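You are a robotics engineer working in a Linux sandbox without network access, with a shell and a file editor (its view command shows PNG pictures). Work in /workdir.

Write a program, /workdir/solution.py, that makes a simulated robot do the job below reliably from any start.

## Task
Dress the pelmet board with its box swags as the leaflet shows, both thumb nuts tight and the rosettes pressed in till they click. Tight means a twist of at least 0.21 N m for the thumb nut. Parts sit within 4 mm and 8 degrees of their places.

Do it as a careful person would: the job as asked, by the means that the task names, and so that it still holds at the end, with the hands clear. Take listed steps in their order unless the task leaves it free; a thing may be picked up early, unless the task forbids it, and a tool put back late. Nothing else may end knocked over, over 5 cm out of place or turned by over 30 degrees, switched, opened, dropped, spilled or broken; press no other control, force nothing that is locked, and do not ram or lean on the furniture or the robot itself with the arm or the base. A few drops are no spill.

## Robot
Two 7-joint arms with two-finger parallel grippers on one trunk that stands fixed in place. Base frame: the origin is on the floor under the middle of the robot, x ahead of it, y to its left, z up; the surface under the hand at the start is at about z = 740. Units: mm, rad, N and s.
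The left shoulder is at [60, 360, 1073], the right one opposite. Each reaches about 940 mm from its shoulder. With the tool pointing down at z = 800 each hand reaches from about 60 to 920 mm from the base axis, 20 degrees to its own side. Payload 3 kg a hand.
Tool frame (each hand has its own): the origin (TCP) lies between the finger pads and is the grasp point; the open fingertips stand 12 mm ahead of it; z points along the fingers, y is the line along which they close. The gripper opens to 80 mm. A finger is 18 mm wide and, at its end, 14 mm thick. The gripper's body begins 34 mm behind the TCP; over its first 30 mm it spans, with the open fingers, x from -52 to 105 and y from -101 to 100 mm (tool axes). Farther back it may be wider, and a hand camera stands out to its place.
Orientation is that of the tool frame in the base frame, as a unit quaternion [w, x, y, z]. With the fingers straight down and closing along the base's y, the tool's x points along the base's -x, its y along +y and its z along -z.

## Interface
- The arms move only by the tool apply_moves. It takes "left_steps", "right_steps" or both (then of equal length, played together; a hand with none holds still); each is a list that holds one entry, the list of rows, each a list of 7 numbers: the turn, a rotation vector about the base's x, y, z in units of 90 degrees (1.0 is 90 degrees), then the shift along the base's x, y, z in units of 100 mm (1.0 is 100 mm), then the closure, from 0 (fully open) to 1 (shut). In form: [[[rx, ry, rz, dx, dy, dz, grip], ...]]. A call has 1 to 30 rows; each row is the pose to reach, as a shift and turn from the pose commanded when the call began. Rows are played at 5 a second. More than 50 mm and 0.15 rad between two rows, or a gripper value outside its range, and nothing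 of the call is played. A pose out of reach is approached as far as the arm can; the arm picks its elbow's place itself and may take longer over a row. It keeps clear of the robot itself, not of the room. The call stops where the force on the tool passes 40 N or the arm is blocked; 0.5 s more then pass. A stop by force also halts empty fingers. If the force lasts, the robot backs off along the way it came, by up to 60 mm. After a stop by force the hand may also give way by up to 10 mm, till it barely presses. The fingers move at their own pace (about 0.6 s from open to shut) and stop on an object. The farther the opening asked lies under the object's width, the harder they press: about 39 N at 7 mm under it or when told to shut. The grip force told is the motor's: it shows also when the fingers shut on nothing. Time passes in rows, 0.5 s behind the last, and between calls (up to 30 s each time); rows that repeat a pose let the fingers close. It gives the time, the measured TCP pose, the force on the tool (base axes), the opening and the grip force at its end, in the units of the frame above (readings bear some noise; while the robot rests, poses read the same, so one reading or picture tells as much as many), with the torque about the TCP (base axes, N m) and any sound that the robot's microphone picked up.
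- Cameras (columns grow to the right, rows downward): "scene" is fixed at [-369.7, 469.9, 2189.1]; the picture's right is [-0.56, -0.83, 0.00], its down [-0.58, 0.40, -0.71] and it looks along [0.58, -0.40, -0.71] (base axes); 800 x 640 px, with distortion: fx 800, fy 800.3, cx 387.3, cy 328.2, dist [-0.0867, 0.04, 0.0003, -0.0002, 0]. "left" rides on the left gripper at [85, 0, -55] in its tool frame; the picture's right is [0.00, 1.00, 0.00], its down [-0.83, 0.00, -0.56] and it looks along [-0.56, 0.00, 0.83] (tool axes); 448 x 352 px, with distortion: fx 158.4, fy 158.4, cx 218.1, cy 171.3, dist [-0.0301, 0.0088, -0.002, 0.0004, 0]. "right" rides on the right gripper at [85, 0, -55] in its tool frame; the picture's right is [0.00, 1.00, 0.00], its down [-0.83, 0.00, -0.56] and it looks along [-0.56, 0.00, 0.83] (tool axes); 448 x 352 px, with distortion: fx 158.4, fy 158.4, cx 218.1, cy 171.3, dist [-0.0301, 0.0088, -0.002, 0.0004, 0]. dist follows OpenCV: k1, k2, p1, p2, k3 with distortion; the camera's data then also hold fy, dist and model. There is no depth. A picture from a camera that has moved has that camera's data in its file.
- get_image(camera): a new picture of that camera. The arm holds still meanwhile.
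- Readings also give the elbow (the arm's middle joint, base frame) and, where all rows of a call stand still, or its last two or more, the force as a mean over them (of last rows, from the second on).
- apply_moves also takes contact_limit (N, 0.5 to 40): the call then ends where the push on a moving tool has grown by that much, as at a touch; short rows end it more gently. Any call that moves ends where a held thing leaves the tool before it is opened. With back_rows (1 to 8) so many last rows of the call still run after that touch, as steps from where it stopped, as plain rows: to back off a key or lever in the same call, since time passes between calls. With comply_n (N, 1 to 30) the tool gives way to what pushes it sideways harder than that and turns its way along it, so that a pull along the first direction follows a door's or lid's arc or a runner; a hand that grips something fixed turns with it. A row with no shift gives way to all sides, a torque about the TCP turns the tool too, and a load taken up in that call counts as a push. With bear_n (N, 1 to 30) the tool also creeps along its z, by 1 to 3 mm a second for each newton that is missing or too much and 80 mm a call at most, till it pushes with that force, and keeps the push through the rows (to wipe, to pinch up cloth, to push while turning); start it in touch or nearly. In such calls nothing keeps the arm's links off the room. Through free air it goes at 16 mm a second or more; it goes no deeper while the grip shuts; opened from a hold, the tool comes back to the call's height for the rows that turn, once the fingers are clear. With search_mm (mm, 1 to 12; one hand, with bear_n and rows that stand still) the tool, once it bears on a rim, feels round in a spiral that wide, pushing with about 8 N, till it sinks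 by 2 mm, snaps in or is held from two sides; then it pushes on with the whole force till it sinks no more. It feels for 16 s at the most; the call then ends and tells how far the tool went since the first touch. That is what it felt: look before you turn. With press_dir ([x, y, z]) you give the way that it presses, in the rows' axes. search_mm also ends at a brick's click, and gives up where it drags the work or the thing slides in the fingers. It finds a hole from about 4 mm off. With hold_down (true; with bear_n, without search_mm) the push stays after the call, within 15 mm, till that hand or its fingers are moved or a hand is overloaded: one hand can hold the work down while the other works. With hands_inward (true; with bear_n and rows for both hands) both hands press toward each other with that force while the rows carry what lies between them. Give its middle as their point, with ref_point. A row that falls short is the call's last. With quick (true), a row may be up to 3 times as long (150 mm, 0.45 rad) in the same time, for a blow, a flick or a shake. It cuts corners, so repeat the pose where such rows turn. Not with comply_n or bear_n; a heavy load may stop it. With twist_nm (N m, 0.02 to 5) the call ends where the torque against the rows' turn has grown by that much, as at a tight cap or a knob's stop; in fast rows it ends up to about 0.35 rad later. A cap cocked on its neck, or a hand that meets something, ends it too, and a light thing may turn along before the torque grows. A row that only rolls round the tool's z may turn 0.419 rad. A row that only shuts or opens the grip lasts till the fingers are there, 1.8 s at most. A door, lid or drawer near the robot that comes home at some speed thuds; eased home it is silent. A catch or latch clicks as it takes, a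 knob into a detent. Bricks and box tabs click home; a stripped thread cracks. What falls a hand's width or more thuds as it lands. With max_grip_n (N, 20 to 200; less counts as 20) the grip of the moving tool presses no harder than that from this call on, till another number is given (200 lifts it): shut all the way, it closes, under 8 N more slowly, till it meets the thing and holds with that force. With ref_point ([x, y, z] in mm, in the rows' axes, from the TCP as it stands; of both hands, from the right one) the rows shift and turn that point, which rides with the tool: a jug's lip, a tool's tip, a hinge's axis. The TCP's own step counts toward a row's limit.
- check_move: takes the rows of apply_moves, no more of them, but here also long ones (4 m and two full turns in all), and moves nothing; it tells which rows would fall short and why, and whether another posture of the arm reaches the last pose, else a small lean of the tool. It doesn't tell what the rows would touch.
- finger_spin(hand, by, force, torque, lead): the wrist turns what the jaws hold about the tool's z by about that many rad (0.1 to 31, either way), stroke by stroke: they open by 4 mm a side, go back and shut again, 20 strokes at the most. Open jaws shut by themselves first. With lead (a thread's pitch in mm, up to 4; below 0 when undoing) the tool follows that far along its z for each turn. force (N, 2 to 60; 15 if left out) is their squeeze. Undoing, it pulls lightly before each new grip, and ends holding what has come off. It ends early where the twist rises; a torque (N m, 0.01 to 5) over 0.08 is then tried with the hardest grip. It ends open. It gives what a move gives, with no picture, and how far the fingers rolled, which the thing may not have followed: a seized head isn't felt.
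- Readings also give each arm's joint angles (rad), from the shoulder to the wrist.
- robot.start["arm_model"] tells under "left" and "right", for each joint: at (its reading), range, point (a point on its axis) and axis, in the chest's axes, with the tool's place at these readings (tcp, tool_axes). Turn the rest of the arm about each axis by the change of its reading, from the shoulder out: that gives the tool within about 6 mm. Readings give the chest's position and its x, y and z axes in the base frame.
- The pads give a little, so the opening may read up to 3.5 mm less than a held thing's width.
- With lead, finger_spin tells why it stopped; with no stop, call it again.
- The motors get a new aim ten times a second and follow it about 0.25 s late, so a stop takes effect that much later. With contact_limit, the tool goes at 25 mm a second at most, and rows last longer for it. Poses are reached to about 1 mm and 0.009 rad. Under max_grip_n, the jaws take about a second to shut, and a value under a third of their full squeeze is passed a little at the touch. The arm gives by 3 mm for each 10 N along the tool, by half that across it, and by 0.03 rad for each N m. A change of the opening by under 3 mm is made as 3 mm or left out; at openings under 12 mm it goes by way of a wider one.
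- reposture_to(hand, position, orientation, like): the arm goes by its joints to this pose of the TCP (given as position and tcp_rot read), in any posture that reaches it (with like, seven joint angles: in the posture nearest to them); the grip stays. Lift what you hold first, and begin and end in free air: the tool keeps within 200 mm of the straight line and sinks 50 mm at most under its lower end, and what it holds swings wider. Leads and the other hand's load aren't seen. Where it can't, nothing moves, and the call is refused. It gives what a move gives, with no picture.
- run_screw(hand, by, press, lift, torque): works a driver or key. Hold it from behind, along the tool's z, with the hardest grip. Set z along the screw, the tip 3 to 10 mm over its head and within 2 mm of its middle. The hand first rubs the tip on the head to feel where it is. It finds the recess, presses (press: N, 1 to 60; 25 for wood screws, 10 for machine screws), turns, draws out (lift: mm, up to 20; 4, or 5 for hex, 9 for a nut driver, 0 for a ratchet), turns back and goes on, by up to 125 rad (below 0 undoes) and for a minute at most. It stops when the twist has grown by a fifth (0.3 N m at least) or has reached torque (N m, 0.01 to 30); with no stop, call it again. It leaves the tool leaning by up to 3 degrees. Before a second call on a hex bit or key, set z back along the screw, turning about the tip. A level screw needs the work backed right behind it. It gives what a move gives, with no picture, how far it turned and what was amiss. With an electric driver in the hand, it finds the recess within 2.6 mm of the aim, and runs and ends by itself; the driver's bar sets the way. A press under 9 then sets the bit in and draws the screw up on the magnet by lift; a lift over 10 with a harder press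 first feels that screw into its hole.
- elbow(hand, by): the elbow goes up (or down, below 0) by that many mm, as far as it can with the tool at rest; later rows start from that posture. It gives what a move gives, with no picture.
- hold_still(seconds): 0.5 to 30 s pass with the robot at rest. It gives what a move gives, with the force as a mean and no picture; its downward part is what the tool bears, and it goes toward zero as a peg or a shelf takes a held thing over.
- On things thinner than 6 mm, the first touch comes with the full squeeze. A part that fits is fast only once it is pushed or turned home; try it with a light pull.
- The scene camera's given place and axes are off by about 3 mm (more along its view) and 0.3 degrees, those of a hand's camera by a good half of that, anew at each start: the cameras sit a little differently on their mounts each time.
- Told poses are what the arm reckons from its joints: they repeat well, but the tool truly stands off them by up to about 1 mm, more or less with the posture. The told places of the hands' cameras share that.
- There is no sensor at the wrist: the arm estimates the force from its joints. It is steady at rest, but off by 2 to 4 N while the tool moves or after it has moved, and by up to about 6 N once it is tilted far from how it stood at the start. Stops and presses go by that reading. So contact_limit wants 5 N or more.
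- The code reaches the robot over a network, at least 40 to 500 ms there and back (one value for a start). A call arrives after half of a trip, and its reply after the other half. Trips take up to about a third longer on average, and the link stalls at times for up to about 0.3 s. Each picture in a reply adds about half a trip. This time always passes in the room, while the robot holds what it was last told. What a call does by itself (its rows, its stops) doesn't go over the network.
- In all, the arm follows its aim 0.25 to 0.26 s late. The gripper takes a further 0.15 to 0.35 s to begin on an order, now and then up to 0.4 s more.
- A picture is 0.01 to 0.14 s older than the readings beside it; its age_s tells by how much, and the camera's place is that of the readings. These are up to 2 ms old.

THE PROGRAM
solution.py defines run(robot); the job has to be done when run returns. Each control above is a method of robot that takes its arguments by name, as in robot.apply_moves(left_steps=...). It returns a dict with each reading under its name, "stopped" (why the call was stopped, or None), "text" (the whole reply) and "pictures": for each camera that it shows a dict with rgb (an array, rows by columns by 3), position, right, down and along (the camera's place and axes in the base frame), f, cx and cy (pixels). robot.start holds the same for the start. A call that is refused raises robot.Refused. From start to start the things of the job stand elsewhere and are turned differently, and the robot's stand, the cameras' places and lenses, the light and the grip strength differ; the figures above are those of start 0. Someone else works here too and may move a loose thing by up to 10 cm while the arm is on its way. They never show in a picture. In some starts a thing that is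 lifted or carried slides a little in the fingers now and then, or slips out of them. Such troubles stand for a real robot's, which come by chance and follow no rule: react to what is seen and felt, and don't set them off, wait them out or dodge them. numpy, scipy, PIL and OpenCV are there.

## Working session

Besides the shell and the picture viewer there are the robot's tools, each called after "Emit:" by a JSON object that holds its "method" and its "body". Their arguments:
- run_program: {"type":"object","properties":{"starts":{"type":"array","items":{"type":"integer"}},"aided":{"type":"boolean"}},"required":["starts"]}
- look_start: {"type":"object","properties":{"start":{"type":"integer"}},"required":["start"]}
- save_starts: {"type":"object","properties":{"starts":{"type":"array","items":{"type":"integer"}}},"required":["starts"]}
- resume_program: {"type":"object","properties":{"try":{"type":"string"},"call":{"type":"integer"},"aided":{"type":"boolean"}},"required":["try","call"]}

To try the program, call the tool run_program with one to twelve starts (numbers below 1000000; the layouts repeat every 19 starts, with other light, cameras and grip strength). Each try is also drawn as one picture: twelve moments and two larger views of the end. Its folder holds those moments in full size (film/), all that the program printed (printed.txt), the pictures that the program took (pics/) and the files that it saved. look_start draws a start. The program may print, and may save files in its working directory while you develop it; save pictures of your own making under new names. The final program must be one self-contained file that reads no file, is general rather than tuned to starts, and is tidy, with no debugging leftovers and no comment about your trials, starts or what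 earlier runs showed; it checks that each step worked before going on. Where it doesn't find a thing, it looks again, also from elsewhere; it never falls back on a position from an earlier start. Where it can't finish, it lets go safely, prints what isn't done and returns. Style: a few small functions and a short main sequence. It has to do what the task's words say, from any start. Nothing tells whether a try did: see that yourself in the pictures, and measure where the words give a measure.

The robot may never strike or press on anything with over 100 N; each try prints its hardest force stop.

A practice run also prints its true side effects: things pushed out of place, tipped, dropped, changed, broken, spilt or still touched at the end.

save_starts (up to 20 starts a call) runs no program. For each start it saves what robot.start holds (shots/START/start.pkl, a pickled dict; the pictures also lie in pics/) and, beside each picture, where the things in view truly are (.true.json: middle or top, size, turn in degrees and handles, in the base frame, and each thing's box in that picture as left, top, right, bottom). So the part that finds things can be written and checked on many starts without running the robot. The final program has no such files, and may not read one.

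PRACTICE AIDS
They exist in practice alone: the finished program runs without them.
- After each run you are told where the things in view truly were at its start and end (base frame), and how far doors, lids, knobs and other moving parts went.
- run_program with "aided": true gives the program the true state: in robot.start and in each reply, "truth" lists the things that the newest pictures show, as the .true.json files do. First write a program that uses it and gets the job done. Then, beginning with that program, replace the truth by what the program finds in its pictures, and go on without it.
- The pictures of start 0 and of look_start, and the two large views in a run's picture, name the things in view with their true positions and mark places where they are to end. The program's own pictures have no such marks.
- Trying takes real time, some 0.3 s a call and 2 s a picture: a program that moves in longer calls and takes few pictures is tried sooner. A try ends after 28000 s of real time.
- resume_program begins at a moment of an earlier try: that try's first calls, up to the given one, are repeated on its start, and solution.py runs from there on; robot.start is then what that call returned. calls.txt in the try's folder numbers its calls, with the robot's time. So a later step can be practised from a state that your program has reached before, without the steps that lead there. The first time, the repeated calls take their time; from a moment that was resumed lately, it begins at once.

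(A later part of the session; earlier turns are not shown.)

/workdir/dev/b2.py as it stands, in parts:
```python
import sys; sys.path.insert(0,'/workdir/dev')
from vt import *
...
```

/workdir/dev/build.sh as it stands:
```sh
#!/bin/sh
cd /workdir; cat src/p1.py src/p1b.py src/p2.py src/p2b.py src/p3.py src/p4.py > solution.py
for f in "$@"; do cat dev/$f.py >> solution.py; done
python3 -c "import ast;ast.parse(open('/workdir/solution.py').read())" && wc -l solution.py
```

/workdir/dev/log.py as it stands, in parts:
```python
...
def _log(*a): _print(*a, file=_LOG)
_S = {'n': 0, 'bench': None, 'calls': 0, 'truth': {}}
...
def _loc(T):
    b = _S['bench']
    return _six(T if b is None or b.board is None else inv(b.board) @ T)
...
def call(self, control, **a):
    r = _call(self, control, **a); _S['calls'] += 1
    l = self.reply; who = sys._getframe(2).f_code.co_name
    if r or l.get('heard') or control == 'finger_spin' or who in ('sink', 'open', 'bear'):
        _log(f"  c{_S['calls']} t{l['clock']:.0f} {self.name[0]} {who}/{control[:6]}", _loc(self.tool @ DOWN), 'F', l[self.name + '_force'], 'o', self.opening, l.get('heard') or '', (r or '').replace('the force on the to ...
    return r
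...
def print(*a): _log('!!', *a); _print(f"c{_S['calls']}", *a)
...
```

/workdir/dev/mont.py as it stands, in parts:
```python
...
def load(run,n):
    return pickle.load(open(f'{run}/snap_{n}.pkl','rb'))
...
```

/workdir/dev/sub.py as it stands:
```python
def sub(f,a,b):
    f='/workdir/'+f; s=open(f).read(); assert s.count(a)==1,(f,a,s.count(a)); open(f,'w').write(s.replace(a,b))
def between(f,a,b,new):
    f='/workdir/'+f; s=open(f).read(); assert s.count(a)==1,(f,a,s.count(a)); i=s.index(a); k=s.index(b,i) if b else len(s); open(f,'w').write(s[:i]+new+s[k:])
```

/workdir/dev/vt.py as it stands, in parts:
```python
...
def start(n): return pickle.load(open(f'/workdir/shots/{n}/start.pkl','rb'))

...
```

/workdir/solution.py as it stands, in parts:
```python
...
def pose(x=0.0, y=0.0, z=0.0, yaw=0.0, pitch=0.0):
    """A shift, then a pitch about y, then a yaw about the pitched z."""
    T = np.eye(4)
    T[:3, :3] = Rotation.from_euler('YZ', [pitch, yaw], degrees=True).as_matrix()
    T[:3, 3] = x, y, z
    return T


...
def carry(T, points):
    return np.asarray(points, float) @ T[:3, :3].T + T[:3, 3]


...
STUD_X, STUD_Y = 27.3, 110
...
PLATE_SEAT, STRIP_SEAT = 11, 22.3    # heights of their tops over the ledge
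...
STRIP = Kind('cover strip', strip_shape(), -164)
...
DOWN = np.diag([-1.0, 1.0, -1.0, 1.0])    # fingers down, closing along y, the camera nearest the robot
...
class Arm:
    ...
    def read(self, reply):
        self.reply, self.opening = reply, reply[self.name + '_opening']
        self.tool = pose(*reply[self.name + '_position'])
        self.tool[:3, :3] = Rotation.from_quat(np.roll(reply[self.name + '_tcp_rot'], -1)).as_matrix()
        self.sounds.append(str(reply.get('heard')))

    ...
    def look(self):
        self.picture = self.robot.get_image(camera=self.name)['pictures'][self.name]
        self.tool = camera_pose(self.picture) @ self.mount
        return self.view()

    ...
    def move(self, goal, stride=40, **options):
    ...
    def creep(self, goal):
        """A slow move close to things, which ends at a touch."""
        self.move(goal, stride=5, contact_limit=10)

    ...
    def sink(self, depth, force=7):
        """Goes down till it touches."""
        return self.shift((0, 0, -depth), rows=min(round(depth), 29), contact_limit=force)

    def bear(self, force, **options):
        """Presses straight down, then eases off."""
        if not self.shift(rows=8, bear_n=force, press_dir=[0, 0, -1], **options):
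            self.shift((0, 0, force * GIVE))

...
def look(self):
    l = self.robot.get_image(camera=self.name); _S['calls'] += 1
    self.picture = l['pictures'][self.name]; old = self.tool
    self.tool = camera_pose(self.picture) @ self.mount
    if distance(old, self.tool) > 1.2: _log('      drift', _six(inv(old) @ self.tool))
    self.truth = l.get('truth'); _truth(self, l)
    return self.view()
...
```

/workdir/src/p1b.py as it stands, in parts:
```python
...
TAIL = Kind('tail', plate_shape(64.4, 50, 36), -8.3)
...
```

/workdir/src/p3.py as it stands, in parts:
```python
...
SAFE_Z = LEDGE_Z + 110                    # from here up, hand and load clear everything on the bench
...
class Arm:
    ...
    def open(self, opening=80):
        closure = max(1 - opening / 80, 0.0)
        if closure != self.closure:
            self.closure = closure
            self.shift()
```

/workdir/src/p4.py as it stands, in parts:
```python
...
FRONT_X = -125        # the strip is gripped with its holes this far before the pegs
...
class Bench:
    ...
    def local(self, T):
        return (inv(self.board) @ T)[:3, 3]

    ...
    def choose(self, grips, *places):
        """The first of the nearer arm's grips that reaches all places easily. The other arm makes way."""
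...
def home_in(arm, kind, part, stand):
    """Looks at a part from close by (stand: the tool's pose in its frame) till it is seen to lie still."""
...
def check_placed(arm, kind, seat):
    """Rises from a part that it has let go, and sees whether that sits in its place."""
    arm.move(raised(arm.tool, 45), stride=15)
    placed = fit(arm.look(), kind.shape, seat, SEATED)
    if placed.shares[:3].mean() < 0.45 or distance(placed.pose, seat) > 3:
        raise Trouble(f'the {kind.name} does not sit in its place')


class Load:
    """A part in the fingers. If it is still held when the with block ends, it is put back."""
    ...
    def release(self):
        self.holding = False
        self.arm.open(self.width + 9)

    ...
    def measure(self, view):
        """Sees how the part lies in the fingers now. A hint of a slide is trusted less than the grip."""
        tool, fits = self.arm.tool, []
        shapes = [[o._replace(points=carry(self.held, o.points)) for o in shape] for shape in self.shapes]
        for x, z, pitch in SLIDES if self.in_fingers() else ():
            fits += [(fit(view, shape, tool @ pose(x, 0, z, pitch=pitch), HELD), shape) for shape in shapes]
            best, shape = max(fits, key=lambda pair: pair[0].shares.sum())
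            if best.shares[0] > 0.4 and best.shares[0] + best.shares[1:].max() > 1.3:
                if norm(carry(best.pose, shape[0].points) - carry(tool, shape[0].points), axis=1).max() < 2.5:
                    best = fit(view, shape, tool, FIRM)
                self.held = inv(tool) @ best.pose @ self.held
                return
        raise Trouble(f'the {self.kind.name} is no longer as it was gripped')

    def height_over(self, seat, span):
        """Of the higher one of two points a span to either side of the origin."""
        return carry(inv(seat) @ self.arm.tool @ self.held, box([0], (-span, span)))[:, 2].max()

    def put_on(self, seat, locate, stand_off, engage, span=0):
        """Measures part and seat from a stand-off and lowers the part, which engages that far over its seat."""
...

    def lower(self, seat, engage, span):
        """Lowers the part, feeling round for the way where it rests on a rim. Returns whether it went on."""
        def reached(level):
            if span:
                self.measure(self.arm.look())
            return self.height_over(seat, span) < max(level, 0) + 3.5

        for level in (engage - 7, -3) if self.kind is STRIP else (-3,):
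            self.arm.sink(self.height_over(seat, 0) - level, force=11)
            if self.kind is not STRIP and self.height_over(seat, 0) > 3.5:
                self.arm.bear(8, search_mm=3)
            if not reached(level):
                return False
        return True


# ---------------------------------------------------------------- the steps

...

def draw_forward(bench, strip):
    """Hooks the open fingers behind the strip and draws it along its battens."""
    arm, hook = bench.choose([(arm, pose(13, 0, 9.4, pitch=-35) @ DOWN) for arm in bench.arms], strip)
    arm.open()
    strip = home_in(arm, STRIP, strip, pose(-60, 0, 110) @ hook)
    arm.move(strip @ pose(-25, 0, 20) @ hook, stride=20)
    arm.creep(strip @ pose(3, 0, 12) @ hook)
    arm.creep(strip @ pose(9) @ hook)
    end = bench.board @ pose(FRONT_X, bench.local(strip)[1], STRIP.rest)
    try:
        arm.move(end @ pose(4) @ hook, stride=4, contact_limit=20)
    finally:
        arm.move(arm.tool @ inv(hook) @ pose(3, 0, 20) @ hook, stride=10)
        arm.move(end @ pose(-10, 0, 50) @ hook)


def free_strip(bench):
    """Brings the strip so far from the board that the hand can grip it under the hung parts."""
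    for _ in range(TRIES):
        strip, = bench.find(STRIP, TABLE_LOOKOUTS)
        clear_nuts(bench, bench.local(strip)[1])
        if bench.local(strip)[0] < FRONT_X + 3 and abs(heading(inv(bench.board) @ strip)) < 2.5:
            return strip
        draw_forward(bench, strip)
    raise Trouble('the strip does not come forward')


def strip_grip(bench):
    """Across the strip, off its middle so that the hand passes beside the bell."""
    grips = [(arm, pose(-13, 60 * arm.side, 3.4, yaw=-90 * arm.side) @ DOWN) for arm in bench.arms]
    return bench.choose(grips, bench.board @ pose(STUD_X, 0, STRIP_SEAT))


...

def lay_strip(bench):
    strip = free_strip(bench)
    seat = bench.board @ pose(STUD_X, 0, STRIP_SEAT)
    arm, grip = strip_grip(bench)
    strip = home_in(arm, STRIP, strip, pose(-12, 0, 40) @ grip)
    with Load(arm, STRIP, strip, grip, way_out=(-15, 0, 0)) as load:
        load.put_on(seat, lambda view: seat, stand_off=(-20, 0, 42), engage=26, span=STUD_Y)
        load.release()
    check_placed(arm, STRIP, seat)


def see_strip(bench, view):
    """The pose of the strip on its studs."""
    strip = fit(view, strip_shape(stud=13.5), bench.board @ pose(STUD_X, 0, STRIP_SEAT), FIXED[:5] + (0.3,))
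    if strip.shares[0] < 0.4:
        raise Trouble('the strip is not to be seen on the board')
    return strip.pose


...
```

```bash
cd /workdir && for r in runs/037_start{9,10,11,13,14,16}; do echo $r snaps $(grep -c snap $r/log.txt) tight $(grep -c "rose to the torque" $r/log.txt); done; awk '/== set_rosette/,0' runs/037_start13/log.txt | cut -c1-170 | head -60
```

```text
runs/037_start9 snaps 2 tight 2
runs/037_start10 snaps 2 tight 2
runs/037_start11 snaps 2 tight 2
runs/037_start13 snaps 2 tight 2
runs/037_start14 snaps 2 tight 2
runs/037_start16 snaps 2 tight 2
== set_rosette [1] call 312
  c313 t859 r open/apply_ [ 26.88 109.42  83.52   0.15  -0.36  35.21] F [1.8, 0.9, -2.7] o 80.1   
  c316 v62 search [  47.1 -405.4   -0.2] [0.9 0.9 1. ] | [  47.1 -477.1   -0.1] [0.9 0.8 1. ] | [  67.  -402.5    5. ] [0.5 0.2 0.4]
  c319 v63 home_in at [  47.66 -404.21 -102.01   -0.      0.     -0.04] moved [ 0.59  1.23  0.33 -0.    0.    0.18] [0.82 0.65 0.91]
  c320 t871 r open/apply_ [  47.5  -405.54  -43.35   -0.2    -6.19   -0.07] F [0.8, -0.8, -0.8] o 30.2   
  c322 t876 r sink/apply_ [  48.4  -403.92  -91.45    0.37   -6.19   -0.07] F [0.6, -0.5, -1.2] o 30.2  row 9 (right hand): touch 
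  c323 t878 r open/apply_ [  48.4  -404.02  -91.45    0.37   -6.19   -0.07] F [0.4, -0.7, -1.4] o 8.1   
      TRUTH gold rosette [706.  22. 982. -90.   1.] tool [ 730.19   22.75 1001.91]
  c329 v64 measure at  moved [-0.03  0.02 -0.09 -0.01 -1.19  0.07] [0.07 0.25 0.41]
  c329 v64 measure at  moved [ 0.4   0.06 -0.43 -0.02  1.35  0.17] [0.76 0.75 0.86]
  c329 v64 see_strip at [28.06  0.09 23.39 -0.   -0.    0.23] moved [ 0.76  0.09  1.09 -0.   -0.    0.23] [0.88 0.5  0.   0.6  0.  ]
  c335 t901 r sink/apply_ [  3.08 202.07  38.17   0.37  -6.07   0.39] F [-1.1, 0.0, 3.8] o 12.9   
  c336 t903 r open/apply_ [  2.98 202.07  38.57   0.26  -5.96   0.39] F [-0.4, 0.4, -0.9] o 23.0   
      TRUTH gold rosette [715.  52. 944. -90.   4.] tool [ 739.72   52.98 1004.96]
  c338 v65 check_placed at [  2.41 202.14  27.41  -0.01  -0.13   0.28] moved [-0.06 -0.05  0.03 -0.   -0.13  0.06] [0.78 0.46 1.  ]
== press_rosette [1] call 338
  c343 t919 l open/apply_ [  2.48 202.15  68.97   0.03  -0.     0.28] F [-1.0, 1.8, -0.4] o 0.0   
  c345 t923 l sink/apply_ [  3.08 201.87  41.57   0.03  -0.    -0.29] F [-0.3, 1.8, 1.5] o 0.0  row 8 (left hand): touch 
  c346 t926 l bear/apply_ [  3.28 201.87  40.67  -0.08  -0.11  -0.29] F [-3.1, 3.6, 12.0] o 0.0 snap  
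  c347 t927 l bear/apply_ [  3.28 201.87  40.77   0.03  -0.    -0.29] F [-1.4, 2.7, 6.1] o 0.0   
      TRUTH gold rosette [715.  52. 943. -90.   0.] tool [ 739.37   53.35 1006.91]
  c349 v66 check_placed at [  1.91 201.48  28.24  -0.02   0.2    0.35] moved [-0.59 -0.72  1.94 -0.02  0.2   0.35] [0.67 0.73 0.95]
== set_rosette [-1] call 349
  c352 t937 r open/apply_ [-336.61 -410.46  258.14   -0.08   -0.     -0.18] F [0.6, -0.6, -1.9] o 79.5   
  c354 v67 search [  47.4 -477.     0. ] [0.9 0.8 1. ] | [  68.5 -480.1   -4.4] [0.5 0.2 0.3] | [-149.6 -427.3   -0.3] [0.  0.5 0. ]
  c357 v68 home_in at [  47.67 -476.39 -102.15   -0.      0.      0.04] moved [ 0.24  0.63  0.14 -0.    0.    0.03] [0.88 0.81 1.  ]
  c358 t947 r open/apply_ [  48.62 -476.54  -42.99    0.14   -0.     -0.18] F [0.5, -1.6, -1.8] o 29.7   
  c360 t952 r sink/apply_ [  49.92 -476.42  -92.69   -0.31    0.11   -0.18] F [-0.3, -0.8, 0.3] o 29.7  row 10 (right hand): touch 
  c361 t954 r open/apply_ [  49.92 -476.42  -92.69   -0.43    0.11   -0.18] F [-0.2, -0.9, 0.0] o 8.1   
      TRUTH gold rosette [ 706. -322.  982.  -90.    1.] tool [ 731.55 -320.99 1000.18]
  c367 v69 measure at  moved [-0.36 -0.    0.18  0.   -0.74 -0.07] [0.02 0.2  0.55]
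  c367 v69 measure at  moved [-0.   -0.01 -0.29  0.02  0.65  0.09] [0.69 0.46 0.91]
  c367 v69 see_strip at [27.44  0.04 22.45 -0.   -0.    0.18] moved [ 0.14  0.04  0.15 -0.   -0.    0.18] [0.86 0.   0.5  0.   0.6 ]
  c370 t972 r sink/apply_ [   5.43 -202.13   36.35    0.03   -0.12    0.51] F [-4.2, 0.2, 4.8] o 12.9   
  c371 t974 r open/apply_ [   5.33 -202.23   36.35    0.03   -0.11    0.39] F [-1.1, -0.3, -2.0] o 23.0 snap  
      TRUTH gold rosette [ 716. -352.  944.  -90.    0.] tool [ 742.23 -350.77 1002.95]
  c373 v70 check_placed at [   3.18 -202.22   27.49   -0.01    0.16    0.48] moved [-0.09  0.02  1.03 -0.    0.16  0.3 ] [0.83 0.62 1.  ]
== press_rosette [-1] call 373
```

```bash
cd /workdir && cut -c1-200 runs/037_start15/log.txt | head -60; python3 - <<'E'
import pickle,numpy as np
s=pickle.load(open('/workdir/shots/15/start.pkl','rb'))
np.set_printoptions(suppress=True,precision=2,linewidth=200)
for k,v in s['arm_model']['right'].items(): print(k,np.array(v))
E
```

```text
== survey [] call 0
  c0 v1 search [ 370.3 -579.8  -46.6] [1.] | [ 341.6 -607.   -46.6] [0.9] | [ 390.9 -560.7  -46.7] [0.9]
      TRUTH pelmet leaflet [ 650. -862.  973. -135.    0.] tool [ 390.75 -601.52 1054.67]
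  c3 v3 search [ 414.1 -627.2  -45.1] [1. 1. 1. 1. 1. 1. 1. 1. 1. 1.] | [ 439.6 -601.7  -45.1] [0.5 1.  0.  0.3 0.6 0.3 1.  0.6 0.2 1. ] | [ 388.5 -652.7  -45.1] [1.  0.1 0.  0.2 0.3 0.6 0.6 1.  1.  0
  c6 v4 survey at [ 0.79 -0.04 -0.5  -0.01  0.   -0.04] moved [ 0.79 -0.04 -0.5  -0.01  0.   -0.04] [1.   1.   1.   1.   0.96 1.   0.88 0.   0.8  0.  ]
   board [ 414.58 -627.8   924.22    0.     -0.    -45.15] eye [array([-0.87, -0.22, -2.89]), array([ 1.27, -1.87, -0.28])]
== free_strip [] call 6
  c10 v5 search [-65.3   4.8  -1.6] [1.  0.4 1.  0.2 0.4] | [-64.2  42.6  -1.5] [0.9 0.  0.2 0.1 0.1] | [-63.7  64.4  -1.5] [0.8 0.2 0.  0.2 0. ]
  c13 v6 search [-172.6  -71.3    0. ] [1. 1.] | [-169.8   38.8    0. ] [1. 1.] | [-111.3   -1.9   -0. ] [0.5 0.8]
  c16 v7 home_in at [-170.82  -70.7  -170.82    0.      0.     -0.  ] moved [ 1.81  0.61  0.17 -0.    0.   -0.03] [1. 1.]
  c18 t31 r open/apply_ [-170.86  -70.78 -123.22   -0.13    0.32   -0.39] F [0.4, -0.8, -1.6] o 45.0   
  c20 t36 r open/apply_ [-170.86  -70.36 -168.82    0.3    -0.12    0.12] F [0.3, -1.9, 0.0] o 27.3   
  c25 t46 r sink/apply_ [-195.06 -120.2  -168.82   -0.02   -0.26    0.37] F [-0.3, -2.4, -1.0] o 27.3  row 19 (right hand): touch 
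  c26 t47 r open/apply_ [-195.13 -120.27 -168.82   -0.02   -0.26    0.37] F [0.6, -3.2, 0.0] o 38.2   
  c28 t51 r open/apply_ [-195.41 -120.42 -139.02    0.32    0.13   -0.03] F [0.0, -1.7, -1.2] o 79.9   
      TRUTH thumb nut [ 190. -573.  747. -111.    0.] tool [ 323.4  -536.09 1034.56]
  c32 v9 search [-198.  -121.4   -0. ] [1. 1.] | [-169.7   39.1    0. ] [1. 1.] | [-115.  -137.4    0. ] [0.3 0.6]
  c35 v10 home_in at [-167.8    38.84 -170.8     0.      0.      0.06] moved [ 1.92 -0.22  0.18  0.    0.    0.04] [1. 1.]
  c37 t63 r open/apply_ [-168.24   39.18 -123.12   -0.04    0.11   -0.24] F [0.0, -0.6, -0.9] o 45.9   
  c39 t68 r open/apply_ [-167.75   38.83 -168.62   -0.04    0.11    0.22] F [-0.6, -2.2, -1.0] o 27.3   
  c44 t78 r sink/apply_ [-194.57  130.12 -165.82    0.21    0.09    0.12] F [-1.8, -2.8, 1.2] o 27.2  row 15 (right hand): touch 
  c45 t79 r open/apply_ [-194.57  130.12 -165.92    0.32    0.13    0.12] F [-1.7, -2.6, 1.1] o 38.2   
  c47 t83 r open/apply_ [-194.5   129.76 -136.22    0.32    0.13    0.12] F [1.2, 0.2, -2.2] o 79.6   
      TRUTH thumb nut [ 369. -398.  747. -158.    0.] tool [ 323.17 -535.08 1035.02]
  c51 v12 search [-196.4  130.2    0. ] [1. 1.] | [-198.4 -121.6   -0. ] [1. 1.] | [-101.7 -149.2   -0. ] [0.3 0.4]
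!! the right hand cannot reach; 3 more tries
  c56 v13 search [-65.    5.1  -1.6] [1.  0.8 1.  0.3 0.4] | [-66.7 -52.6  -1.6] [0.8 0.  0.2 0.  0.1] | [-64.   44.8  -1.5] [0.8 0.  0.  0.1 0. ]
  c59 v14 search [-196.1  129.9    0. ] [1. 1.] | [-198.  -121.8   -0. ] [1. 1.] | [-116.6 -159.8    0. ] [0.5 0.6]
!! the right hand cannot reach; 2 more tries
  c64 v15 search [-65.3   4.7  -1.6] [1.  0.8 0.8 0.2 0.4] | [-66.4 -30.8  -1.6] [0.8 0.  0.2 0.  0.2] | [-64.2  44.8  -1.6] [0.8 0.  0.  0.2 0. ]
  c67 v16 search [-196.4  130.2    0. ] [1. 1.] | [-198.3 -121.6   -0. ] [1. 1.] | [-117.4 -159.3    0. ] [0.4 0.6]
!! the right hand cannot reach; 1 more tries
  c72 v17 search [-65.3   4.5  -1.6] [1.  0.8 1.  0.3 0.3] | [-66.3 -33.1  -1.6] [0.8 0.  0.  0.1 0.2] | [-64.1  43.5  -1.6] [0.8 0.  0.  0.1 0. ]
  c75 v18 search [-196.1  130.2    0. ] [1. 1.] | [-198.  -121.4    0. ] [1. 1.] | [-101.3 -145.7    0. ] [0.2 0.6]
!! the right hand cannot reach; 0 more tries
!! Gave up: the right hand cannot reach. Not done: drawing the strip forward, the left swag, the right swag, the bell, the left tail, the right tail, the cover strip, the right thumb nut, tightening i
at [-1.43 -0.44 -0.1   2.17 -0.04  1.41 -1.51]
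range [[-2.86  2.86]
 [-1.73  1.73]
 [-2.86  2.86]
 [ 0.1   3.04]
 [-2.86  2.86]
 [-0.58  3.12]
 [-3.65  2.08]]
point [[  60.  -360.     0. ]
 [  60.  -360.     0. ]
 [  40.8 -225.7  285.4]
 [  43.3 -300.2  320.6]
 [  63.5 -692.   340. ]
 [  63.5 -692.   340. ]
 [  68.9 -779.8  233. ]]
axis [[ 0.    0.    1.  ]
 [ 0.99  0.14  0.  ]
 [-0.06  0.42  0.9 ]
 [ 1.    0.05  0.04]
 [ 0.06 -0.99 -0.16]
 [ 1.    0.06 -0.  ]
 [-0.    0.   -1.  ]]
slides [False False False False False False False]
tcp [  68.9 -779.7  133. ]
tool_axes [[-1. -0.  0.]
 [-0.  1.  0.]
 [-0.  0. -1.]]
```

```bash
cd /workdir && cat dev/sub.py
python3 - <<'E'
import sys; sys.path.insert(0,'/workdir/dev')
from sub import *
f='/workdir/src/p4.py'
between(f,'def draw_forward','def free_strip','''def draw_forward(bench, strip):
    """Hooks the open fingers behind the strip and draws it along its battens."""
    arm, hook = bench.choose([(arm, pose(13, 0, 9.4, pitch=-35) @ DOWN) for arm in bench.arms], strip)
    arm.open()
    strip = home_in(arm, STRIP, strip, pose(-50, 0, 65) @ DOWN)
    arm.move(strip @ pose(-25, 0, 20) @ hook, stride=20)
    arm.creep(strip @ pose(3, 0, 12) @ hook)
    arm.creep(strip @ pose(9) @ hook)
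    end = bench.board @ pose(FRONT_X, bench.local(strip)[1], STRIP.rest)
    try:
        arm.move(end @ pose(5) @ hook, stride=4, contact_limit=20)
    finally:
        arm.move(arm.tool @ inv(hook) @ pose(3, 0, 20) @ hook, stride=10)
        arm.move(end @ pose(5, 0, 50) @ DOWN)


''')
sub(f,"""                if norm(carry(best.pose, shape[0].points) - carry(tool, shape[0].points), axis=1).max() < 2.5:
""","""                slide = norm(carry(best.pose, shape[0].points) - carry(tool, shape[0].points), axis=1).max()
                if slide < 2.5 and self.kind is not STRIP:
""")
between(f,'    def lower(self','# ---------------------------------------------------------------- the steps','''    def lower(self, seat, engage, span):
        """Lowers the part, feeling round for the way where it rests on a rim. Returns whether it went on."""
        level = engage - 7 if self.kind is STRIP else -3
        self.arm.sink(self.height_over(seat, 0) - level, force=11)
        if self.kind is not STRIP and self.height_over(seat, 0) > 3.5:
            self.arm.bear(8, search_mm=3)
        if span:
            self.measure(self.arm.look())
        return self.height_over(seat, span) < max(level, 0) + 3.5


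''')
between(f,'def lay_strip','def see_strip','''def lay_strip(bench):
    """Threads the strip onto both studs, aiming a little to either side after a miss, and lets it down."""
    strip = free_strip(bench)
    seat = bench.board @ pose(STUD_X, 0, STRIP_SEAT)
    aims = (seat @ pose(y=y) for y in (0, -1, 1, 0))
    arm, grip = strip_grip(bench)
    strip = home_in(arm, STRIP, strip, pose(-12, 0, 40) @ grip)
    with Load(arm, STRIP, strip, grip, way_out=(-15, 0, 0)) as load:
        load.put_on(seat, lambda view: next(aims), stand_off=(-20, 0, 42), engage=26, span=STUD_Y)
        arm.sink(load.height_over(seat, 0) + 1, force=11)
        load.release()
    check_placed(arm, STRIP, seat)


''')
E
dev/build.sh log && python3 -c "import ast;ast.parse(open('/workdir/solution.py').read())" && sed -n '/def lower/,/^# ---/p' src/p4.py
```

```text
def sub(f,a,b):
    f='/workdir/'+f; s=open(f).read(); assert s.count(a)==1,(f,a,s.count(a)); open(f,'w').write(s.replace(a,b))
def between(f,a,b,new):
    f='/workdir/'+f; s=open(f).read(); assert s.count(a)==1,(f,a,s.count(a)); i=s.index(a); k=s.index(b,i) if b else len(s); open(f,'w').write(s[:i]+new+s[k:])
900 solution.py
    def lower(self, seat, engage, span):
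        """Lowers the part, feeling round for the way where it rests on a rim. Returns whether it went on."""
        def reached(level):
            if span:
                self.measure(self.arm.look())
            return self.height_over(seat, span) < max(level, 0) + 3.5

        for level in (engage - 7, -3) if self.kind is STRIP else (-3,):
            self.arm.sink(self.height_over(seat, 0) - level, force=11)
            if self.kind is not STRIP and self.height_over(seat, 0) > 3.5:
                self.arm.bear(8, search_mm=3)
            if not reached(level):
                return False
        return True


# ---------------------------------------------------------------- the stepsTraceback (most recent call last):
  File "<stdin>", line 4, in <module>
  File "/workdir/dev/sub.py", line 4, in between
    f='/workdir/'+f; s=open(f).read(); assert s.count(a)==1,(f,a,s.count(a)); i=s.index(a); k=s.index(b,i) if b else len(s); open(f,'w').write(s[:i]+new+s[k:])
                       ~~~~^^^
FileNotFoundError: [Errno 2] No such file or directory: '/workdir//workdir/src/p4.py'
```

```bash
cd /workdir && python3 - <<'E'
import sys; sys.path.insert(0,'/workdir/dev')
from sub import *
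f='src/p4.py'
between(f,'def draw_forward','def free_strip','''def draw_forward(bench, strip):
    """Hooks the open fingers behind the strip and draws it along its battens."""
    arm, hook = bench.choose([(arm, pose(13, 0, 9.4, pitch=-35) @ DOWN) for arm in bench.arms], strip)
    arm.open()
    strip = home_in(arm, STRIP, strip, pose(-50, 0, 65) @ DOWN)
    arm.move(strip @ pose(-25, 0, 20) @ hook, stride=20)
    arm.creep(strip @ pose(3, 0, 12) @ hook)
    arm.creep(strip @ pose(9) @ hook)
    end = bench.board @ pose(FRONT_X, bench.local(strip)[1], STRIP.rest)
    try:
        arm.move(end @ pose(5) @ hook, stride=4, contact_limit=20)
    finally:
        arm.move(arm.tool @ inv(hook) @ pose(3, 0, 20) @ hook, stride=10)
        arm.move(end @ pose(5, 0, 50) @ DOWN)


''')
sub(f,"""                if norm(carry(best.pose, shape[0].points) - carry(tool, shape[0].points), axis=1).max() < 2.5:
""","""                slide = norm(carry(best.pose, shape[0].points) - carry(tool, shape[0].points), axis=1).max()
                if slide < 2.5 and self.kind is not STRIP:
""")
between(f,'    def lower(self','# ---------------------------------------------------------------- the steps','''    def lower(self, seat, engage, span):
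        """Lowers the part, feeling round for the way where it rests on a rim. Returns whether it went on."""
        level = engage - 7 if self.kind is STRIP else -3
        self.arm.sink(self.height_over(seat, 0) - level, force=11)
        if self.kind is not STRIP and self.height_over(seat, 0) > 3.5:
            self.arm.bear(8, search_mm=3)
        if span:
            self.measure(self.arm.look())
        return self.height_over(seat, span) < max(level, 0) + 3.5


''')
between(f,'def lay_strip','def see_strip','''def lay_strip(bench):
    """Threads the strip onto both studs, aiming a little to either side after a miss, and lets it down."""
    strip = free_strip(bench)
    seat = bench.board @ pose(STUD_X, 0, STRIP_SEAT)
    aims = (seat @ pose(y=y) for y in (0, -1, 1, 0))
    arm, grip = strip_grip(bench)
    strip = home_in(arm, STRIP, strip, pose(-12, 0, 40) @ grip)
    with Load(arm, STRIP, strip, grip, way_out=(-15, 0, 0)) as load:
        load.put_on(seat, lambda view: next(aims), stand_off=(-20, 0, 42), engage=26, span=STUD_Y)
        arm.sink(load.height_over(seat, 0) + 1, force=11)
        load.release()
    check_placed(arm, STRIP, seat)


''')
sub('dev/log.py',"""    if r or l.get('heard')""","""    q = l[self.name + '_joint angles']
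    if q[3] > 2.95 or abs(q[2]) > 1.0: _log(f"      q c{_S['calls']} {who}", np.array(q), _loc(self.tool)[:3])
    if r or l.get('heard')""")
E
dev/build.sh log && python3 -c "import ast;ast.parse(open('/workdir/solution.py').read())"
```

```text
901 solution.py
```

Emit:
{"method": "run_program", "body": {"starts": [15,12,11], "aided": true}}

```text
start 15: the program ran to its end; ended at 348 s after 206 calls; force stops 0; side effects: none; picture: runs/038_start15/film.png
truly, at the start (base frame, mm): sample swag middle [581.0, -249.0, 815.0], turned -135.0 degrees; sample swag middle [37.0, -793.0, 815.0], turned -135.0 degrees; pleated tail middle [632.0, -405.0, 832.0], turned -135.0 degrees; pleated tail middle [193.0, -844.0, 832.0], turned -135.0 degrees; fabric bell middle [701.0, -334.0, 858.0], turned -135.0 degrees; cover strip middle [365.0, -569.0, 756.0], turned -137.0 degrees; thumb nut middle [324.0, -480.0, 747.0], turned -151.0 degrees; gold rosette middle [146.0, -930.0, 814.0], turned -135.0 degrees; thumb nut middle [244.0, -556.0, 747.0], turned -119.0 degrees; gold rosette middle [95.0, -980.0, 814.0], turned -135.0 degrees
truly, at the end (base frame, mm): sample swag middle [488.0, -540.0, 870.0], turned -135.0 degrees; sample swag middle [327.0, -701.0, 870.0], turned -135.0 degrees; pleated tail middle [549.0, -476.0, 851.0], turned -135.0 degrees; pleated tail middle [331.0, -619.0, 825.0], turned 66.0 degrees; fabric bell middle [406.0, -617.0, 877.0], turned -135.0 degrees; cover strip middle [321.0, -525.0, 756.0], turned -136.0 degrees; thumb nut middle [369.0, -398.0, 747.0], turned -136.0 degrees; thumb nut middle [193.0, -574.0, 747.0], turned -112.0 degrees
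c16 the thumb nut is not where it was; 3 more tries
c186 stopped in row 3 (right hand): the held thing left the tool; 3 more tries
c193 no tail is to be seen; 2 more tries
c199 no tail is to be seen; 1 more tries
c205 no tail is to be seen; 0 more tries
c205 Gave up: no tail is to be seen. Not done: the right tail, the cover strip, the right thumb nut, tightening it, the left thumb nut, tightening it, the left rosette, pressing it in, the right rosette, pressing it in

start 12: the program ran to its end; ended at 851 s after 350 calls; force stops 0; side effects: none; picture: runs/038_start12/film.png
truly, at the start (base frame, mm): sample swag middle [587.0, 235.0, 815.0], turned -90.0 degrees; sample swag middle [587.0, -535.0, 815.0], turned -90.0 degrees; pleated tail middle [733.0, 160.0, 832.0], turned -90.0 degrees; pleated tail middle [733.0, -460.0, 832.0], turned -90.0 degrees; fabric bell middle [732.0, 260.0, 858.0], turned -90.0 degrees; cover strip middle [676.0, -141.0, 756.0], turned -94.0 degrees; thumb nut middle [555.0, -13.0, 747.0], turned -107.0 degrees; gold rosette middle [760.0, -554.0, 814.0], turned -90.0 degrees; thumb nut middle [550.0, -263.0, 747.0], turned -116.0 degrees; gold rosette middle [760.0, -626.0, 814.0], turned -90.0 degrees
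truly, at the end (base frame, mm): sample swag middle [727.0, -37.0, 870.0], turned -90.0 degrees; sample swag middle [726.0, -265.0, 870.0], turned -90.0 degrees; pleated tail middle [723.0, 51.0, 852.0], turned -89.0 degrees; pleated tail middle [722.0, -353.0, 852.0], turned -90.0 degrees; fabric bell middle [722.0, -151.0, 877.0], turned -90.0 degrees; cover strip middle [751.0, -151.0, 943.0], turned -90.0 degrees; thumb nut middle [764.0, -40.0, 956.0], turned -123.0 degrees; gold rosette middle [715.0, -353.0, 943.0], turned -90.0 degrees; thumb nut middle [764.0, -260.0, 956.0], turned -125.0 degrees; gold rosette middle [715.0, 51.0, 943.0], turned -90.0 degrees

start 11: the program ran to its end; ended at 936 s after 382 calls; force stops 0; side effects: none; picture: runs/038_start11/film.png
truly, at the start (base frame, mm): sample swag middle [587.0, 235.0, 815.0], turned -90.0 degrees; sample swag middle [587.0, -535.0, 815.0], turned -90.0 degrees; pleated tail middle [733.0, 160.0, 832.0], turned -90.0 degrees; pleated tail middle [733.0, -460.0, 832.0], turned -90.0 degrees; fabric bell middle [732.0, 260.0, 858.0], turned -90.0 degrees; cover strip middle [654.0, -150.0, 756.0], turned -96.0 degrees; thumb nut middle [549.0, -105.0, 747.0], turned -70.0 degrees; gold rosette middle [760.0, -554.0, 814.0], turned -90.0 degrees; thumb nut middle [546.0, -242.0, 747.0], turned -93.0 degrees; gold rosette middle [760.0, -626.0, 814.0], turned -90.0 degrees
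truly, at the end (base frame, mm): sample swag middle [726.0, -36.0, 870.0], turned -90.0 degrees; sample swag middle [726.0, -264.0, 870.0], turned -90.0 degrees; pleated tail middle [723.0, 51.0, 851.0], turned -91.0 degrees; pleated tail middle [723.0, -352.0, 851.0], turned -89.0 degrees; fabric bell middle [721.0, -151.0, 877.0], turned -89.0 degrees; cover strip middle [751.0, -151.0, 943.0], turned -90.0 degrees; thumb nut middle [764.0, -40.0, 956.0], turned -79.0 degrees; gold rosette middle [713.0, 50.0, 943.0], turned -90.0 degrees; thumb nut middle [764.0, -260.0, 956.0], turned -91.0 degrees; gold rosette middle [716.0, -354.0, 943.0], turned -89.0 degrees
```

```bash
cd /workdir && grep -c " q c" runs/038_start15/log.txt; grep " q c" runs/038_start15/log.txt | head -12 | cut -c1-150; awk '/== hang \[.tail., -202/,0' runs/038_start15/log.txt | cut -c1-200 | head -30; ls runs/038_start15/film
```

```text
104
      q c15 move [-2.53 -0.11  2.01  3.03  0.95  0.12 -0.68] [-171.97  -71.17 -123.6 ]
      q c25 move [-1.77 -0.76  1.8   2.9   1.53  0.74 -0.62] [-169.69   38.3  -123.9 ]
      q c27 move [-1.77 -0.77  1.8   2.89  1.53  0.74 -0.35] [-167.78   39.64 -123.7 ]
      q c28 open [-1.77 -0.77  1.8   2.89  1.53  0.74 -0.35] [-167.78   39.64 -123.7 ]
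      q c29 move [-1.96 -0.85  2.04  2.82  1.74  0.74 -0.48] [-168.84   38.87 -168.6 ]
      q c30 open [-1.96 -0.85  2.04  2.82  1.73  0.75 -0.48] [-168.91   38.94 -168.6 ]
      q c31 __enter__ [-1.9  -0.81  1.95  2.85  1.65  0.74 -0.44] [-168.56   38.87 -150.6 ]
      q c32 move [-1.86 -0.79  1.92  2.86  1.62  0.73 -0.41] [-168.56   39.01 -143.5 ]
      q c33 move [-1.65 -0.75  1.94  2.8   1.57  0.69 -0.36] [-196.01  130.51 -143.69]
      q c34 move [-1.68 -0.77  1.99  2.79  1.6   0.69 -0.38] [-194.88  130.8  -152.29]
      q c35 sink [-1.74 -0.81  2.06  2.76  1.67  0.7  -0.42] [-195.3   130.37 -168.39]
      q c36 open [-1.74 -0.81  2.06  2.76  1.67  0.7  -0.42] [-195.3   130.37 -168.39]
== hang ['tail', -202] call 172
      q c173 open [-1.85 -0.86  1.48  2.26  0.94  1.21 -1.68] [-14.03 202.37  60.91]
  c173 t293 r open/apply_ [-14.03 202.37  60.91   0.02   0.28  90.27] F [-0.8, 1.3, -0.2] o 80.0   
      q c174 move [-1.81 -0.85  1.36  2.21  0.87  1.3  -1.65] [-14.03 201.94 111.11]
      q c175 move [-2.62 -0.25  1.05  2.2   0.25  1.08 -0.91] [ -60.   -399.28  149.99]
  c176 v39 search [  10.5 -308.9    0.3] [0.8 1.  1. ] | [-120.8 -268.8   -1.3] [0.4 0.3 0. ] | [ -11.9 -326.7  -40.8] [0.3 0.  0. ]
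  c179 v40 home_in at [  10.66 -309.57   -7.75   -0.     -0.      0.15] moved [ 0.16 -0.66  0.54 -0.   -0.   -0.11] [1. 1. 1.]
  c180 t307 r open/apply_ [  -3.73 -308.14   41.29    0.05   -0.12   90.17] F [-1.8, 0.1, -0.6] o 66.0   
  c182 t312 r open/apply_ [  -2.87 -309.69   -2.51    0.05   -0.12   90.17] F [0.2, -1.0, -0.7] o 49.2   
  c186 t318 r move/apply_ [ -56.37 -207.65  110.4    -0.45    0.09   89.96] F [0.2, -1.6, -1.1] o 26.9 thud row 3 (right hand): the held thing left the tool 
!! stopped in row 3 (right hand): the held thing left the tool; 3 more tries
  c187 t320 r open/apply_ [ -55.95 -207.51  109.9    -0.23   -0.1    89.91] F [-2.0, -2.1, -0.7] o 79.6   
      TRUTH pleated tail [ 331. -619.  825.   66.  180.] tool [  88.3  -867.63 1074.67]
  c189 v41 search [-120.4 -270.1   -1.2] [0.3 0.2 0. ] | [-141.1 -289.5   -1. ] [0.2 0.  0.2] | [-141.3 -267.4    0.4] [0.3 0.  0. ]
  c191 v42 search [-149.3 -256.    -0.8] [0.5 0.4 0. ] | [-170.5 -258.4   -0.5] [0.5 0.  0.3] | [ -69.1 -592.   -39.4] [0.1 0.  0.4]
  c193 v43 search [-111.6 -323.    -1.5] [0.4 0.4 0. ] | [-131.8 -316.6   -1.4] [0.5 0.  0. ] | [-131.1 -288.1   -1.2] [0.5 0.  0. ]
!! no tail is to be seen; 2 more tries
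  c195 v44 search [-120.6 -270.    -1.2] [0.3 0.3 0. ] | [-141.4 -289.    -1.3] [0.2 0.  0.2] | [-142.3 -267.     1.6] [0.4 0.  0. ]
  c197 v45 search [-170.9 -258.4   -1.3] [0.4 0.  0.4] | [-149.3 -251.1   -0.5] [0.4 0.1 0. ] | [ -42.8 -572.8    0.8] [0.3 0.  0. ]
  c199 v46 search [-112.3 -323.5   -1.2] [0.3 0.4 0. ] | [-131.8 -298.5   -1.2] [0.4 0.2 0. ] | [ -93.  -252.7    9.5] [0.1 0.  0.4]
!! no tail is to be seen; 1 more tries
  c201 v47 search [-120.6 -269.8   -1.3] [0.3 0.3 0. ] | [-141.4 -289.4   -1.4] [0.2 0.  0.2] | [ -47.6 -251.5  -35.2] [0.3 0.  0. ]
  c203 v48 search [-170.7 -258.8   -1.2] [0.4 0.  0.4] | [ -72.7 -582.     0.4] [0.3 0.2 0. ] | [-170.1 -279.9    0.3] [0.4 0.  0. ]
  c205 v49 search [-111.9 -323.4   -1.1] [0.4 0.2 0. ] | [-131.9 -316.6   -1.3] [0.5 0.  0. ] | [-108.9 -303.4   -6.8] [0.1 0.  0.4]
!! no tail is to be seen; 0 more tries
!! Gave up: no tail is to be seen. Not done: the right tail, the cover strip, the right thumb nut, tightening it, the left thumb nut, tightening it, the left rosette, pressing it in, the right rosette
00_0s.png
01_19s.png
02_43s.png
03_61s.png
04_86s.png
05_106s.png
06_135s.png
07_161s.png
08_203s.png
09_242s.png
10_303s.png
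11_348s.png
```

View /workdir/runs/038_start15/film.png

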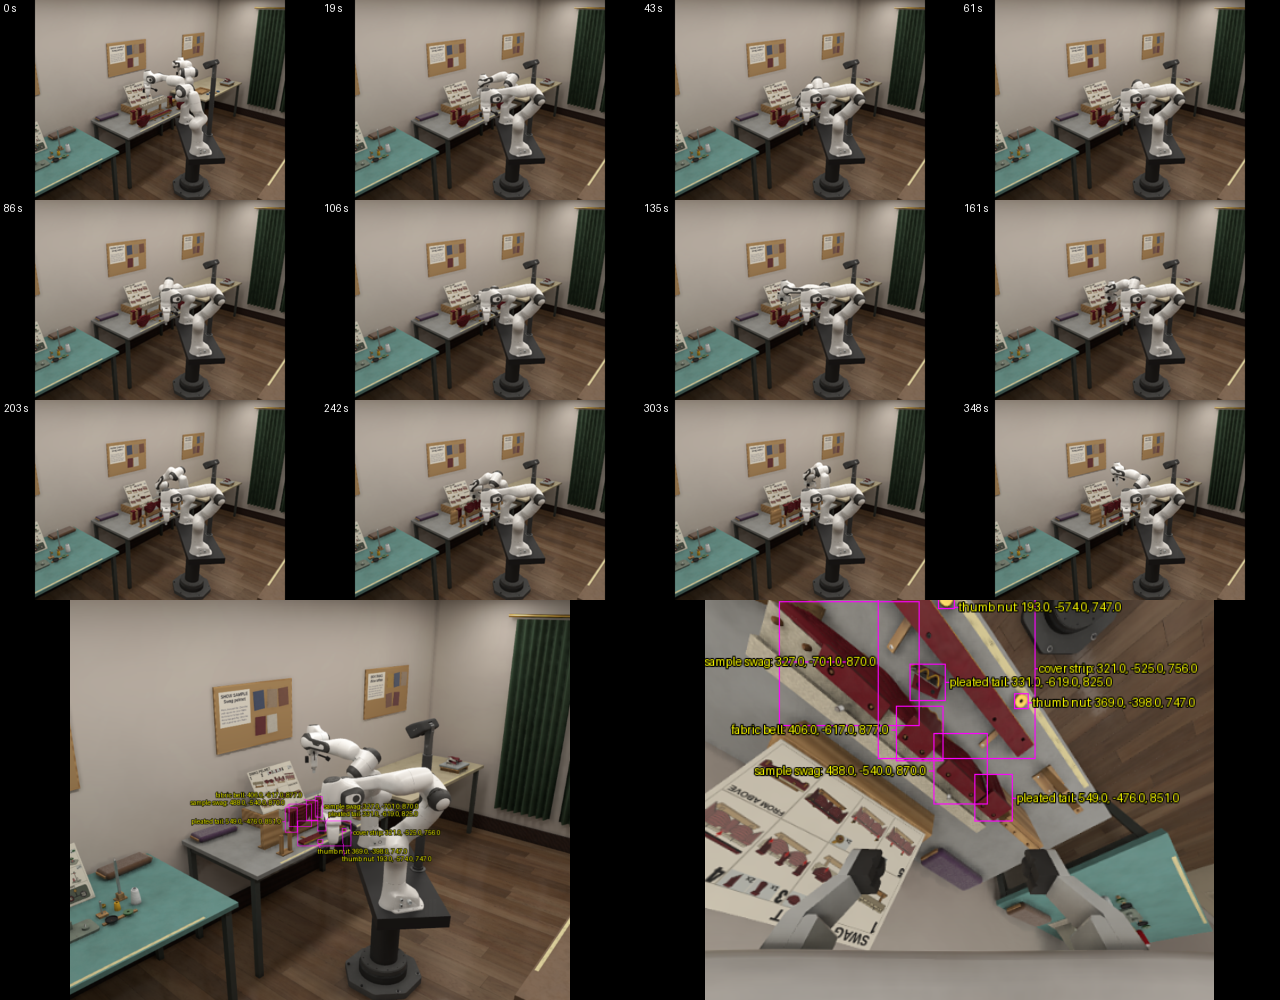

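```bash
cd /workdir && python3 - <<'E'
import sys; sys.path.insert(0,'/workdir/dev')
from sub import *
sub('dev/log.py',"""    if q[3] > 2.95 or abs(q[2]) > 1.0: _log""","""    if q[3] > 3.0: _log""")
E
dev/build.sh log; cat runs/031_start15/printed.txt | cut -c1-160 | grep -n -i -B6 -A2 "left the tool" | head -30
```

```text
901 solution.py
18-  c20 v8 search [-65.5   5.3  -1.5] [1.  0.7 1.  0.1 0.4] | [-64.7  38.3  -1.5] [0.8 0.  0.5 0.1 0. ] | [-66.7 -32.1  -1.6] [0.8 0.  0.  0.1 0.2]
19-  c23 v9 search [-173.   -71.3    0. ] [1. 1.] | [-175.7  -22.7    0. ] [1. 1.] | [ -7.3 287.5   0. ] [0.5 0.6]
20-      drift [ 0.14 -0.54 -0.28  0.02 -0.06  0.05]
21-  c26 v10 home_in at [-171.29  -70.99 -170.85    0.      0.     -0.11] moved [ 1.74  0.31  0.1   0.    0.   -0.13] [0.95 1.  ]
22-  c28 t45 r open/apply_ [-171.4   -70.54 -123.5    -0.04    0.11  -44.84] F [-1.8, -1.6, -1.9] o 45.0   
23-  c30 t49 r open/apply_ [-171.12  -70.82 -168.5    -0.04    0.11  -45.25] F [0.6, -0.7, -1.9] o 27.3   
24:  c32 t52 r move/apply_ [-171.26  -70.82 -143.     -0.04    0.11  -44.68] F [0.5, -1.7, -1.6] o 0.0  stopped in row 2 (right hand): the held thing left the tool
25-the right hand met something; 2 more tries
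26-  c33 t54 r open/apply_ [-171.19  -70.89 -143.     -0.04    0.11  -44.68] F [0.6, -2.0, -1.6] o 80.0   
```

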